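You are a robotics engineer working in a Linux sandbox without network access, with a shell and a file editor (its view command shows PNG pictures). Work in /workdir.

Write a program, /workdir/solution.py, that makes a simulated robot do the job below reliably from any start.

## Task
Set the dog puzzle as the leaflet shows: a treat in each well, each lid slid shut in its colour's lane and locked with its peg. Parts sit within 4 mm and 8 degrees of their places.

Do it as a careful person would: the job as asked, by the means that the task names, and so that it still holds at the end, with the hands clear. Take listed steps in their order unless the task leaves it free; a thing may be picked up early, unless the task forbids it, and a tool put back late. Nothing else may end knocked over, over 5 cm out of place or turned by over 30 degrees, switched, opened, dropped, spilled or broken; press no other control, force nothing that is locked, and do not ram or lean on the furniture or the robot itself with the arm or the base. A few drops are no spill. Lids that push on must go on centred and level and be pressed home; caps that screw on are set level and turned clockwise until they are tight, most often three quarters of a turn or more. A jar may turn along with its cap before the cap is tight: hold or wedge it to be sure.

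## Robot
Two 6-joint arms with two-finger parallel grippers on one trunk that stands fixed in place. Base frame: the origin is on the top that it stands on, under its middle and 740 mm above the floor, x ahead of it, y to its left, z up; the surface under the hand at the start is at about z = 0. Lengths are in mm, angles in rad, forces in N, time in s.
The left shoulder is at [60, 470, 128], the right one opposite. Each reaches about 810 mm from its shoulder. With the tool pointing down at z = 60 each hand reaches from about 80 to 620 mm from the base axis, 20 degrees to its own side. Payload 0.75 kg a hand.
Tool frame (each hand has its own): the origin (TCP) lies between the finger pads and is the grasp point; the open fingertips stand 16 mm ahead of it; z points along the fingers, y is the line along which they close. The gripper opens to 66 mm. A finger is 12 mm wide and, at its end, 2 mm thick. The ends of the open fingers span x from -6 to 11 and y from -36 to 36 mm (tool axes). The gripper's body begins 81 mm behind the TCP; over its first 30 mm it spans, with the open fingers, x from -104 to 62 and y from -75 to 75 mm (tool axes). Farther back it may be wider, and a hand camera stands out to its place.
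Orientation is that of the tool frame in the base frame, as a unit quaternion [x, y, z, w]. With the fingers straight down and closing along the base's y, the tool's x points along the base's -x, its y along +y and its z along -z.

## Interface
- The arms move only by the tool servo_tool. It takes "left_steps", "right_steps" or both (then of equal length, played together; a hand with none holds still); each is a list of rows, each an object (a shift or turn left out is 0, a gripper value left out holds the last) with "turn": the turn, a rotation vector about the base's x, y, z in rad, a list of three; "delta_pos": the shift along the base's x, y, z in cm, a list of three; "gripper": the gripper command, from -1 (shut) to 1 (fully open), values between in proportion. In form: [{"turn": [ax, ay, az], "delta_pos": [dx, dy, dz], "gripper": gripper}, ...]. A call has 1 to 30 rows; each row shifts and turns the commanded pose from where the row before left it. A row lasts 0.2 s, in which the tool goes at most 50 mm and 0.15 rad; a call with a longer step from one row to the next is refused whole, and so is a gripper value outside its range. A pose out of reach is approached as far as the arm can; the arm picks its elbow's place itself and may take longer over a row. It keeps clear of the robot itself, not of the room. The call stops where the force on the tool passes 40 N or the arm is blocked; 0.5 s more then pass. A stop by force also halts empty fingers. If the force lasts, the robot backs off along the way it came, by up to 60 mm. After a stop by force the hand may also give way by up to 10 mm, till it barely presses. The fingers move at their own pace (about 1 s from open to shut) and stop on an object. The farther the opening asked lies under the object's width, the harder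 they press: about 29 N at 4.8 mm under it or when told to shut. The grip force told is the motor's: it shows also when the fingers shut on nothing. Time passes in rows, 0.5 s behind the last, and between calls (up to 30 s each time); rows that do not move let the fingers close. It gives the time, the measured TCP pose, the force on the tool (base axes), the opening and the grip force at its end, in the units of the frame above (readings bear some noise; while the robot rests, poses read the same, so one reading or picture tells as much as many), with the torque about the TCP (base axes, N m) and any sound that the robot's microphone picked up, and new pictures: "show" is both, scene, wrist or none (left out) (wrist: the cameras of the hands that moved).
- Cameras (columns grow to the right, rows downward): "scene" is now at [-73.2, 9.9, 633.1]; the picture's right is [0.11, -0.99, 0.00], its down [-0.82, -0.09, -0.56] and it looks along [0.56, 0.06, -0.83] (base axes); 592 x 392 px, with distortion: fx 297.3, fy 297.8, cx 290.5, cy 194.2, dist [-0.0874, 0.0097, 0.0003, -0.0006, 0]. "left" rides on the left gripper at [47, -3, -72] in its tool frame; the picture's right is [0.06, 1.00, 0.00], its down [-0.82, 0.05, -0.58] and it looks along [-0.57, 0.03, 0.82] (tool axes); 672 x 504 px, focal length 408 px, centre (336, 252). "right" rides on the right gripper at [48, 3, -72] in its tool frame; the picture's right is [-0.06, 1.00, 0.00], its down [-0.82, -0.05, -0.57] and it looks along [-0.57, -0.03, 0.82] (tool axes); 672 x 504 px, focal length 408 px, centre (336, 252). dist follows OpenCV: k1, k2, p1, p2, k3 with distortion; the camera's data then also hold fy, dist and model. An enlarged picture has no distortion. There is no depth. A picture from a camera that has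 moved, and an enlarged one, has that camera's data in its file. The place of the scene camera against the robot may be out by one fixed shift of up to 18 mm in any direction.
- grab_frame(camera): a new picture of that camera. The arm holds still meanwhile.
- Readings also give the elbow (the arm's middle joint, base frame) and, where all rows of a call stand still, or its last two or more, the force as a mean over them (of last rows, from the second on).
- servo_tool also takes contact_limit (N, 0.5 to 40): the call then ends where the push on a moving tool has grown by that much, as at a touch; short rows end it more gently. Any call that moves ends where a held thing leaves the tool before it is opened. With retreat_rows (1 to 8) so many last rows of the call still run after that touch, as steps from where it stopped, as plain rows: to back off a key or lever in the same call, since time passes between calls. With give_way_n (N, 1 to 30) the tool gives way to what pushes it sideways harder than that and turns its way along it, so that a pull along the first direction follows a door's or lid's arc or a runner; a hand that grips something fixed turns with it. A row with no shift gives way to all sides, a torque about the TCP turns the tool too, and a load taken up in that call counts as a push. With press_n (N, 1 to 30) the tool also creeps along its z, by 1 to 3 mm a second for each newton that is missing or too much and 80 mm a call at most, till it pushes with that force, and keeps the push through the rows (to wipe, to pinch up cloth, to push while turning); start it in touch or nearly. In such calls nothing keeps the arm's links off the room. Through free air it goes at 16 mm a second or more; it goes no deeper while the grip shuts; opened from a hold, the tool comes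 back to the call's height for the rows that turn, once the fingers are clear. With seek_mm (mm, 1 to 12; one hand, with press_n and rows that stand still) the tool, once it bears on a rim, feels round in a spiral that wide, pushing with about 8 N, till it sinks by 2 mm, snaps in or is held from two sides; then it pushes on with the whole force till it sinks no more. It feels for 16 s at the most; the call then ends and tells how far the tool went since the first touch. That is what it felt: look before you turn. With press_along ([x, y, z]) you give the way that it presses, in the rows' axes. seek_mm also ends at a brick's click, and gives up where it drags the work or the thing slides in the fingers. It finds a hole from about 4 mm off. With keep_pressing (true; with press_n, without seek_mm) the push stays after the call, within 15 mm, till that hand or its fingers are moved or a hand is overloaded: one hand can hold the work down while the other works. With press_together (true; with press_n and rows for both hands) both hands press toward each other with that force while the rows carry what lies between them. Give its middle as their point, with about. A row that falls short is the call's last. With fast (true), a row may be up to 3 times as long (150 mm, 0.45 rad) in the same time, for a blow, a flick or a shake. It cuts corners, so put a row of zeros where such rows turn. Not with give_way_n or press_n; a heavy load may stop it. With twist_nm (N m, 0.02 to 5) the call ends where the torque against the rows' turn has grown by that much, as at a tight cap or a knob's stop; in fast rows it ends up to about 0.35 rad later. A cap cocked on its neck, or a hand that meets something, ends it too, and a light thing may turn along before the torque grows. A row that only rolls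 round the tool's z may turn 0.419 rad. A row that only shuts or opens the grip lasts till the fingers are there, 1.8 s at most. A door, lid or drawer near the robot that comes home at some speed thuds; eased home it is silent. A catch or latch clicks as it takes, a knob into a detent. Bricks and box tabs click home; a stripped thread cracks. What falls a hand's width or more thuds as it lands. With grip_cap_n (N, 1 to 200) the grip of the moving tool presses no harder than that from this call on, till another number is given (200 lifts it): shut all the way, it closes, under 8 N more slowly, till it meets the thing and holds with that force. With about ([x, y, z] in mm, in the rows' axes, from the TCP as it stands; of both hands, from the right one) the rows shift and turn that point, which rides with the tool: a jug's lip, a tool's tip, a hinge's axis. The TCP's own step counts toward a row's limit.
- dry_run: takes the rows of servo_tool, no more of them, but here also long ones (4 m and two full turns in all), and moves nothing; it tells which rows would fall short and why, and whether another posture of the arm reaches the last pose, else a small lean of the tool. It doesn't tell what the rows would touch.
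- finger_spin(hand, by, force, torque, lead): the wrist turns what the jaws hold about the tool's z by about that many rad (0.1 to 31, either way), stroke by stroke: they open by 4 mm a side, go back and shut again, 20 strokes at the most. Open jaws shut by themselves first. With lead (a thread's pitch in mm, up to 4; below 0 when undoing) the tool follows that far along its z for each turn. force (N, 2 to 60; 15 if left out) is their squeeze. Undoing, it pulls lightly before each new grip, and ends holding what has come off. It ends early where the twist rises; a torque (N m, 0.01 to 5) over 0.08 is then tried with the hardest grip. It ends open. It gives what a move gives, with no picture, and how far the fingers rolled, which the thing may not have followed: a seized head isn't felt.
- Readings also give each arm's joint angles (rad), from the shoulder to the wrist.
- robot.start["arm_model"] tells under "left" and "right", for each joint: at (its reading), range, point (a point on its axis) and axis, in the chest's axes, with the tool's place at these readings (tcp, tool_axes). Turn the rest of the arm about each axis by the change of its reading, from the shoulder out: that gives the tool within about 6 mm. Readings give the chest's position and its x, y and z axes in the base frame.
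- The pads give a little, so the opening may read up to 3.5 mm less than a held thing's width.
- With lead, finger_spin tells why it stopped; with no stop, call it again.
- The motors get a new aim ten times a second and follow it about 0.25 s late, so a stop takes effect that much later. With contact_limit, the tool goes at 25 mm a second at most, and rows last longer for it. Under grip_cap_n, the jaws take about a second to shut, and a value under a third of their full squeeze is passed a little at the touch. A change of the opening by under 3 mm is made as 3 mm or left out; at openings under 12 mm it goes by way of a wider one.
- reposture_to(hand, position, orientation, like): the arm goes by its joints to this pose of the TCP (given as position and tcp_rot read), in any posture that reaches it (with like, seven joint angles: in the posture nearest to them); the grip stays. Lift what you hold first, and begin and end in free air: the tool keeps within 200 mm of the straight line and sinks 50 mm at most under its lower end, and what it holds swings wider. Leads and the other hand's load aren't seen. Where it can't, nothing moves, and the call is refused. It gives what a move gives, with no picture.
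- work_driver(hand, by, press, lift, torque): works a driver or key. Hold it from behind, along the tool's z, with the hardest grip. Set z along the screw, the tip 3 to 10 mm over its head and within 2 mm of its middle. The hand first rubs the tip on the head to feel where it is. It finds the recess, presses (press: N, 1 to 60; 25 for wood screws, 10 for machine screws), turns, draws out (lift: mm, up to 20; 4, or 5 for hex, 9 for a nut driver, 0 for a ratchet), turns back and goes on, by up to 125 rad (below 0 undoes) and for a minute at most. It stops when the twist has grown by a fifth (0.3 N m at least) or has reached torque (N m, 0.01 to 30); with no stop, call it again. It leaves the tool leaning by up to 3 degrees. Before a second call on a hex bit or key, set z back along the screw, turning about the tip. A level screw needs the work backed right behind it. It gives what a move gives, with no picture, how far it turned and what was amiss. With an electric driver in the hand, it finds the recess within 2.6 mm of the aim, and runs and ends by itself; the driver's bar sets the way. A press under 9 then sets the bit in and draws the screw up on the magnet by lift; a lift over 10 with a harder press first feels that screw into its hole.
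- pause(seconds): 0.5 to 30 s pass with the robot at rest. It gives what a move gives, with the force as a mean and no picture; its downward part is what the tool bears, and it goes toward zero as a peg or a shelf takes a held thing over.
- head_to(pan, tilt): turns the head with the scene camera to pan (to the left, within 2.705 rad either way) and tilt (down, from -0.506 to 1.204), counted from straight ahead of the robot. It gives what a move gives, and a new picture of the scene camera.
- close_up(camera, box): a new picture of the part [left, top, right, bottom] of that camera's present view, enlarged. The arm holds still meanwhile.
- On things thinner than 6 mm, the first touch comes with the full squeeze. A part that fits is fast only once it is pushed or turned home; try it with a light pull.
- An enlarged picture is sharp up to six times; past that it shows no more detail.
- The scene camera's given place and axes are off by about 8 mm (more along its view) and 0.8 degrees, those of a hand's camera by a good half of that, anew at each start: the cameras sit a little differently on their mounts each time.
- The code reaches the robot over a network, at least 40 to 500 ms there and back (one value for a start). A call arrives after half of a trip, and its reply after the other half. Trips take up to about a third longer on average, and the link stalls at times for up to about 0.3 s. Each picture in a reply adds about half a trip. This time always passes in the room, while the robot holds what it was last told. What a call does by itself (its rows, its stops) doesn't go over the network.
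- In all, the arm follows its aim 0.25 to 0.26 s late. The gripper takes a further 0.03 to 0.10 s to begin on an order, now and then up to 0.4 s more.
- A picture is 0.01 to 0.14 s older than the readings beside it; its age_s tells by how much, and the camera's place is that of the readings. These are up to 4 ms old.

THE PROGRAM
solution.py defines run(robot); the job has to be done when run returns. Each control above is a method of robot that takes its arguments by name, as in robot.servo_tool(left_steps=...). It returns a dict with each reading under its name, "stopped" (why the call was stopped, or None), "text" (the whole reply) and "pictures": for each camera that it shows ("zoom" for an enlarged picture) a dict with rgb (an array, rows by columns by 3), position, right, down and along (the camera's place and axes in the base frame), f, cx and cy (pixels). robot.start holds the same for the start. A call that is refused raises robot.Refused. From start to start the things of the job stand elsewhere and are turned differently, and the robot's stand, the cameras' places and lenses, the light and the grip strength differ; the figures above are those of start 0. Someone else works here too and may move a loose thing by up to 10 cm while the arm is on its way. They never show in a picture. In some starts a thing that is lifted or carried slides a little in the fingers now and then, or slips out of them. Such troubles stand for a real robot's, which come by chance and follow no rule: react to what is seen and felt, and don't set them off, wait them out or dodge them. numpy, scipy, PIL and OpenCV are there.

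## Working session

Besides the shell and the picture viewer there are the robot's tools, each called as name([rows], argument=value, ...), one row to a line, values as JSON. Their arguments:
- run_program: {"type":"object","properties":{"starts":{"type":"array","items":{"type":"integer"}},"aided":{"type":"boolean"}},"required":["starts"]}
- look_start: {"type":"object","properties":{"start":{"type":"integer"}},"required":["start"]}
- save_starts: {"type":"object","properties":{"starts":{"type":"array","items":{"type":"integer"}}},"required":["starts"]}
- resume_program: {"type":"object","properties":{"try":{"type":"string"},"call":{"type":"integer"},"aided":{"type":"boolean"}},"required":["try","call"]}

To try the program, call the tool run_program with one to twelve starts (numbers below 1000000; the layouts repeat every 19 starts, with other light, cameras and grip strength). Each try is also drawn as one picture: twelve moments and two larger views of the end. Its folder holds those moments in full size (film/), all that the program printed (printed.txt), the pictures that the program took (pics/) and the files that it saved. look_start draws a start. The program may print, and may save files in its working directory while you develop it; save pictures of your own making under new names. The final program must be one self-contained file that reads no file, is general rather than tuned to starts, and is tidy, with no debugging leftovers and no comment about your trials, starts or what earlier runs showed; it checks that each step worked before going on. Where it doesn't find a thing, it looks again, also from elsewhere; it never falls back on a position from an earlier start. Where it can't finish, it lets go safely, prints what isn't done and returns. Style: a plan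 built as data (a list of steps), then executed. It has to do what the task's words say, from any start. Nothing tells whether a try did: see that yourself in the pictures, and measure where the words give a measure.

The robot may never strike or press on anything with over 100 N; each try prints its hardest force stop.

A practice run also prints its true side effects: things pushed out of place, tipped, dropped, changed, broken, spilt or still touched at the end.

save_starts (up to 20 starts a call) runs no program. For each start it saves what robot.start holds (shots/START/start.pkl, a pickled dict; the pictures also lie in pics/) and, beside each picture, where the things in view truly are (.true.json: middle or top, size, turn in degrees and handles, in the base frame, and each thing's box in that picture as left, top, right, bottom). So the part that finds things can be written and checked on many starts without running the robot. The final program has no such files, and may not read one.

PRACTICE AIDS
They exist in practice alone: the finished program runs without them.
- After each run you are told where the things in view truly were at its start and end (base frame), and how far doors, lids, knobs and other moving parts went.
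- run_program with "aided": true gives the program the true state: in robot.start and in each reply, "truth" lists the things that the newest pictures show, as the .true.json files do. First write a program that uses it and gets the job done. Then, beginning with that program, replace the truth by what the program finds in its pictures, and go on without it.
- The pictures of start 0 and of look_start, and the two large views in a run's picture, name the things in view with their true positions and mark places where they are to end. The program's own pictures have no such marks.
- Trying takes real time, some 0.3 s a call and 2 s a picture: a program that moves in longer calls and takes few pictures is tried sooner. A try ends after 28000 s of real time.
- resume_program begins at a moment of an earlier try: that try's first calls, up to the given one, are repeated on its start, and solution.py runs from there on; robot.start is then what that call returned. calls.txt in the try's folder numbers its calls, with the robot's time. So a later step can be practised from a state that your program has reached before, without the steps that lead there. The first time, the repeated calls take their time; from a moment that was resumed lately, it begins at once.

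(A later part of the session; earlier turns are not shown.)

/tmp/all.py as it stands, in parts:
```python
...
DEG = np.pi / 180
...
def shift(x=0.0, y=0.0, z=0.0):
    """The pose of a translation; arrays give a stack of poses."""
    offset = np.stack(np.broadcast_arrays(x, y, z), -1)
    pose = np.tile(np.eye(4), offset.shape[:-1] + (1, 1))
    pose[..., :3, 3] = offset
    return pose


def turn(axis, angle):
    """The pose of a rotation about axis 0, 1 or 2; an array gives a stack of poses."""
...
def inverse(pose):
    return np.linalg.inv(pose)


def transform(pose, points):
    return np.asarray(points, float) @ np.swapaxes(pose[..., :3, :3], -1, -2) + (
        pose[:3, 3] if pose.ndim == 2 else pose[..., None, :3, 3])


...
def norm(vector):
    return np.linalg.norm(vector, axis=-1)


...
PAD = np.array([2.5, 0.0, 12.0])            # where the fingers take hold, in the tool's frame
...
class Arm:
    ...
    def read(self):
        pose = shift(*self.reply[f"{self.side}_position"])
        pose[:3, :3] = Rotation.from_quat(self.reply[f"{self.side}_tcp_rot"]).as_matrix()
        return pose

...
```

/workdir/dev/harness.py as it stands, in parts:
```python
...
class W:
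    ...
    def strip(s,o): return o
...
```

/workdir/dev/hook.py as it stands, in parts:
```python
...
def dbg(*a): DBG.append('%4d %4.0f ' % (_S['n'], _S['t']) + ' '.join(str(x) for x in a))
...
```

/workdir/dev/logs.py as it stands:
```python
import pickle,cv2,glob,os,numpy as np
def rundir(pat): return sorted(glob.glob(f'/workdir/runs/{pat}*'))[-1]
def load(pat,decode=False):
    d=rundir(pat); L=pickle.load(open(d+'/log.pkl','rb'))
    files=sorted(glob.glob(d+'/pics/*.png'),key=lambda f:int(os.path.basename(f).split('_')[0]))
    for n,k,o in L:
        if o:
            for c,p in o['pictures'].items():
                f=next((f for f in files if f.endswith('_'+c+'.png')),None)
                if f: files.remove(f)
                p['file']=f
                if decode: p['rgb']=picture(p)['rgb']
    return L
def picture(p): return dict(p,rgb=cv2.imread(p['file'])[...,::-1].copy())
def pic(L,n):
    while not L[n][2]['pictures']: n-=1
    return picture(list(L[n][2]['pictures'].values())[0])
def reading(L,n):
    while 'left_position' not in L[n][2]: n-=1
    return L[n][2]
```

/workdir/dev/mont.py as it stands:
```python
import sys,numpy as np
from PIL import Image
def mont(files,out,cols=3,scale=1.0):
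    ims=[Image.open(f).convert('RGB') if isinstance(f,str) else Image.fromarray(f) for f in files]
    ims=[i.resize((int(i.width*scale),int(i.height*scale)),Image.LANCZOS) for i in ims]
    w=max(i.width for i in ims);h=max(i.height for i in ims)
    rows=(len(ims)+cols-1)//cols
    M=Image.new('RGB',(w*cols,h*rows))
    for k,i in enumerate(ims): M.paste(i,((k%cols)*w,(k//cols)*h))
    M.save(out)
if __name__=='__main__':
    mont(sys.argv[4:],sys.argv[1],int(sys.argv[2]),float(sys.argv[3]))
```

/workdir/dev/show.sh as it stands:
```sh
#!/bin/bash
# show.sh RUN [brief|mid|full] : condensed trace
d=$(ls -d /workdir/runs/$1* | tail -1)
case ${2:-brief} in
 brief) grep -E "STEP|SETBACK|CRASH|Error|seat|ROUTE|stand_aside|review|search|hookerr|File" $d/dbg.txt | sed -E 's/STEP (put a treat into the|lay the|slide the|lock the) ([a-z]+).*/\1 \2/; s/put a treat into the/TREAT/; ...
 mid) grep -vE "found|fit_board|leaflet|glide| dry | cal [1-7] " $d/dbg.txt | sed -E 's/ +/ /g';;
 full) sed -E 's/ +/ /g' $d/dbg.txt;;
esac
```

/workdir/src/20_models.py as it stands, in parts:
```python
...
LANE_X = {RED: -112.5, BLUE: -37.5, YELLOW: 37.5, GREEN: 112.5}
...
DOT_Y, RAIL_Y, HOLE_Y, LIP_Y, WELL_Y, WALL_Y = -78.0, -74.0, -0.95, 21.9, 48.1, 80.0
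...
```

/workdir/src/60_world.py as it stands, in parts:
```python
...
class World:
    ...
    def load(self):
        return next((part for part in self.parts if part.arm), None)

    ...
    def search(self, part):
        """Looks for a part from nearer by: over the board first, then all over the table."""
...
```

run_program(starts=[22,25,35,36,37], aided=true)

```text
start 22: the program ran to its end; ended at 1022 s after 578 calls; force stops 0; side effects: none; picture: runs/016_start22/film.png
truly, at the start (base frame, mm): dog puzzle board middle [348.0, 52.0, 21.0], turned -87.0 degrees; dog treat middle [326.0, -209.0, 12.0], turned -74.0 degrees; red sliding lid middle [508.0, 308.0, 16.0], turned 82.0 degrees; round peg middle [188.0, -115.0, 26.0], turned 54.0 degrees; dog treat middle [342.0, -266.0, 12.0], turned -74.0 degrees; blue sliding lid middle [291.0, 490.0, 16.0], turned 17.0 degrees; square peg middle [192.0, 170.0, 26.0], turned -125.0 degrees; dog treat middle [383.0, -192.0, 12.0], turned -74.0 degrees; yellow sliding lid middle [171.0, 85.0, 16.0], turned -154.0 degrees; six-sided peg middle [484.0, -149.0, 26.0], turned 50.0 degrees; dog treat middle [400.0, -250.0, 12.0], turned -74.0 degrees; green sliding lid middle [173.0, 270.0, 16.0], turned -108.0 degrees; oval peg middle [177.0, -1.0, 26.0], turned 75.0 degrees; treat dish middle [363.0, -229.0, 4.0], turned -74.0 degrees; leaflet middle [650.0, -13.0, 133.0], turned -94.0 degrees
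truly, at the end (base frame, mm): dog puzzle board middle [348.0, 52.0, 21.0], turned -87.0 degrees; red sliding lid middle [392.0, 167.0, 46.0], turned 93.0 degrees; round peg middle [341.0, 165.0, 36.0], turned 72.0 degrees; blue sliding lid middle [396.0, 93.0, 46.0], turned -87.0 degrees; square peg middle [344.0, 90.0, 36.0], turned -177.0 degrees; yellow sliding lid middle [399.0, 16.0, 46.0], turned 93.0 degrees; six-sided peg middle [349.0, 15.0, 36.0], turned 93.0 degrees; green sliding lid middle [403.0, -58.0, 46.0], turned 93.0 degrees; oval peg middle [352.0, -61.0, 36.0], turned 93.0 degrees; treat dish middle [363.0, -229.0, 4.0], turned -74.0 degrees
The puzzle is set.

start 25: the program ran to its end; ended at 1118 s after 626 calls; force stops 0; side effects: none; picture: runs/016_start25/film.png
truly, at the start (base frame, mm): dog puzzle board middle [294.0, -10.0, 21.0], turned -90.0 degrees; dog treat middle [201.0, -269.0, 12.0], turned -80.0 degrees; red sliding lid middle [364.0, 205.0, 16.0], turned -47.0 degrees; round peg middle [433.0, 47.0, 26.0], turned -77.0 degrees; dog treat middle [212.0, -328.0, 12.0], turned -80.0 degrees; blue sliding lid middle [337.0, 303.0, 16.0], turned -162.0 degrees; square peg middle [152.0, 28.0, 26.0], turned -94.0 degrees; dog treat middle [260.0, -259.0, 12.0], turned -80.0 degrees; yellow sliding lid middle [213.0, 244.0, 16.0], turned -45.0 degrees; six-sided peg middle [119.0, -294.0, 26.0], turned -102.0 degrees; dog treat middle [271.0, -318.0, 12.0], turned -80.0 degrees; green sliding lid middle [233.0, 374.0, 16.0], turned -65.0 degrees; oval peg middle [139.0, 174.0, 26.0], turned 15.0 degrees; treat dish middle [236.0, -294.0, 4.0], turned -80.0 degrees; leaflet middle [594.0, -30.0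, 133.0], turned -90.0 degrees
truly, at the end (base frame, mm): dog puzzle board middle [294.0, -10.0, 21.0], turned -90.0 degrees; dog treat middle [342.0, 28.0, 18.0], turned 145.0 degrees; red sliding lid middle [344.0, 103.0, 46.0], turned 90.0 degrees; round peg middle [293.0, 103.0, 36.0], turned -79.0 degrees; dog treat middle [342.0, -123.0, 18.0], turned -45.0 degrees; blue sliding lid middle [344.0, 27.0, 46.0], turned -90.0 degrees; square peg middle [293.0, 28.0, 36.0], turned -90.0 degrees; dog treat middle [342.0, 103.0, 18.0], turned 130.0 degrees; yellow sliding lid middle [344.0, -48.0, 46.0], turned -90.0 degrees; six-sided peg middle [293.0, -47.0, 36.0], turned 149.0 degrees; dog treat middle [342.0, -48.0, 18.0], turned 9.0 degrees; green sliding lid middle [344.0, -122.0, 46.0], turned 90.0 degrees; oval peg middle [293.0, -123.0, 36.0], turned -90.0 degrees; treat dish middle [236.0, -294.0, 4.0], turned -80.0 degrees
While trying to lay the red lid into its lane: the red lid is not where it was.
The puzzle is set.

start 35: the program ran to its end; ended at 943 s after 585 calls; force stops 0; side effects: none; picture: runs/016_start35/film.png
truly, at the start (base frame, mm): dog puzzle board middle [359.0, 36.0, 21.0], turned 73.0 degrees; dog treat middle [392.0, -231.0, 12.0], turned -71.0 degrees; red sliding lid middle [406.0, 338.0, 16.0], turned -77.0 degrees; round peg middle [303.0, -182.0, 26.0], turned 106.0 degrees; dog treat middle [412.0, -288.0, 12.0], turned -71.0 degrees; blue sliding lid middle [160.0, 342.0, 16.0], turned 71.0 degrees; square peg middle [113.0, 171.0, 26.0], turned 146.0 degrees; dog treat middle [449.0, -212.0, 12.0], turned -71.0 degrees; yellow sliding lid middle [314.0, 448.0, 16.0], turned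 113.0 degrees; six-sided peg middle [116.0, -125.0, 26.0], turned -58.0 degrees; dog treat middle [469.0, -268.0, 12.0], turned -71.0 degrees; green sliding lid middle [258.0, 349.0, 16.0], turned 149.0 degrees; oval peg middle [353.0, 251.0, 26.0], turned 172.0 degrees; treat dish middle [430.0, -250.0, 4.0], turned -71.0 degrees; leaflet middle [608.0, 68.0, 133.0], turned -91.0 degrees
truly, at the end (base frame, mm): dog puzzle board middle [359.0, 35.0, 21.0], turned 73.0 degrees; red sliding lid middle [279.0, -58.0, 46.0], turned -107.0 degrees; round peg middle [327.0, -73.0, 36.0], turned -153.0 degrees; blue sliding lid middle [300.0, 15.0, 46.0], turned -107.0 degrees; square peg middle [348.0, -1.0, 36.0], turned -17.0 degrees; dog treat middle [282.0, -59.0, 18.0], turned -61.0 degrees; yellow sliding lid middle [321.0, 85.0, 46.0], turned -107.0 degrees; six-sided peg middle [370.0, 71.0, 36.0], turned 14.0 degrees; green sliding lid middle [343.0, 158.0, 46.0], turned 73.0 degrees; oval peg middle [392.0, 143.0, 36.0], turned 72.0 degrees; treat dish middle [430.0, -250.0, 4.0], turned -71.0 degrees
The puzzle is set.

start 36: the program ran to its end; ended at 1119 s after 624 calls; force stops 0; side effects: none; picture: runs/016_start36/film.png
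truly, at the start (base frame, mm): dog puzzle board middle [341.0, -11.0, 21.0], turned 4.0 degrees; dog treat middle [307.0, -289.0, 12.0], turned -103.0 degrees; red sliding lid middle [344.0, 206.0, 16.0], turned 160.0 degrees; round peg middle [188.0, -175.0, 26.0], turned -147.0 degrees; dog treat middle [293.0, -347.0, 12.0], turned -103.0 degrees; blue sliding lid middle [430.0, 293.0, 16.0], turned 155.0 degrees; square peg middle [470.0, 159.0, 26.0], turned -74.0 degrees; dog treat middle [365.0, -303.0, 12.0], turned -103.0 degrees; yellow sliding lid middle [161.0, 322.0, 16.0], turned -23.0 degrees; six-sided peg middle [323.0, -199.0, 26.0], turned -63.0 degrees; dog treat middle [352.0, -361.0, 12.0], turned -103.0 degrees; green sliding lid middle [249.0, 346.0, 16.0], turned -12.0 degrees; oval peg middle [301.0, 129.0, 26.0], turned 121.0 degrees; treat dish middle [329.0, -325.0, 4.0], turned -103.0 degrees; leaflet middle [628.0, -57.0, 133.0], turned -89.0 degrees
truly, at the end (base frame, mm): dog puzzle board middle [341.0, -9.0, 21.0], turned 4.0 degrees; dog treat middle [225.0, 30.0, 18.0], turned -53.0 degrees; red sliding lid middle [226.0, 32.0, 46.0], turned -176.0 degrees; round peg middle [228.0, -19.0, 36.0], turned -6.0 degrees; dog treat middle [376.0, 42.0, 18.0], turned 78.0 degrees; blue sliding lid middle [301.0, 38.0, 46.0], turned -176.0 degrees; square peg middle [304.0, -13.0, 36.0], turned -86.0 degrees; dog treat middle [298.0, 36.0, 18.0], turned -132.0 degrees; yellow sliding lid middle [375.0, 43.0, 46.0], turned -176.0 degrees; six-sided peg middle [378.0, -8.0, 36.0], turned -56.0 degrees; dog treat middle [447.0, 47.0, 18.0], turned 170.0 degrees; green sliding lid middle [450.0, 49.0, 46.0], turned -176.0 degrees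; oval peg middle [453.0, -2.0, 36.0], turned 4.0 degrees; treat dish middle [329.0, -325.0, 4.0], turned -103.0 degrees
While trying to lay the red lid into its lane: the red lid is not where it was.
The puzzle is set.

start 37: the program ran to its end; ended at 1139 s after 595 calls; force stops 0; side effects: none; picture: runs/016_start37/film.png
truly, at the start (base frame, mm): dog puzzle board middle [268.0, 47.0, 21.0], turned 22.0 degrees; dog treat middle [325.0, -173.0, 12.0], turned -94.0 degrees; red sliding lid middle [368.0, 291.0, 16.0], turned -143.0 degrees; round peg middle [469.0, -221.0, 26.0], turned -168.0 degrees; dog treat middle [321.0, -233.0, 12.0], turned -94.0 degrees; blue sliding lid middle [232.0, 351.0, 16.0], turned 131.0 degrees; square peg middle [40.0, 153.0, 26.0], turned -108.0 degrees; dog treat middle [385.0, -177.0, 12.0], turned -94.0 degrees; yellow sliding lid middle [353.0, 406.0, 16.0], turned -37.0 degrees; six-sided peg middle [144.0, -319.0, 26.0], turned -10.0 degrees; dog treat middle [381.0, -237.0, 12.0], turned -94.0 degrees; green sliding lid middle [485.0, 335.0, 16.0], turned -151.0 degrees; oval peg middle [274.0, 258.0, 26.0], turned 75.0 degrees; treat dish middle [353.0, -205.0, 4.0], turned -94.0 degrees; leaflet middle [618.0, 28.0, 133.0], turned -92.0 degrees
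truly, at the end (base frame, mm): dog puzzle board middle [268.0, 48.0, 21.0], turned 22.0 degrees; dog treat middle [145.0, 49.0, 18.0], turned 165.0 degrees; red sliding lid middle [144.0, 51.0, 46.0], turned 22.0 degrees; round peg middle [164.0, 3.0, 36.0], turned 152.0 degrees; dog treat middle [283.0, 106.0, 18.0], turned -165.0 degrees; blue sliding lid middle [214.0, 79.0, 46.0], turned 22.0 degrees; square peg middle [234.0, 33.0, 36.0], turned -158.0 degrees; dog treat middle [219.0, 79.0, 18.0], turned 51.0 degrees; yellow sliding lid middle [283.0, 108.0, 46.0], turned 22.0 degrees; six-sided peg middle [303.0, 60.0, 36.0], turned -158.0 degrees; dog treat middle [353.0, 135.0, 18.0], turned -59.0 degrees; green sliding lid middle [352.0, 136.0, 46.0], turned 22.0 degrees; oval peg middle [372.0, 90.0, 36.0], turned -157.0 degrees; treat dish middle [353.0, -205.0, 4.0], turned -94.0 degrees
The puzzle is set.
```

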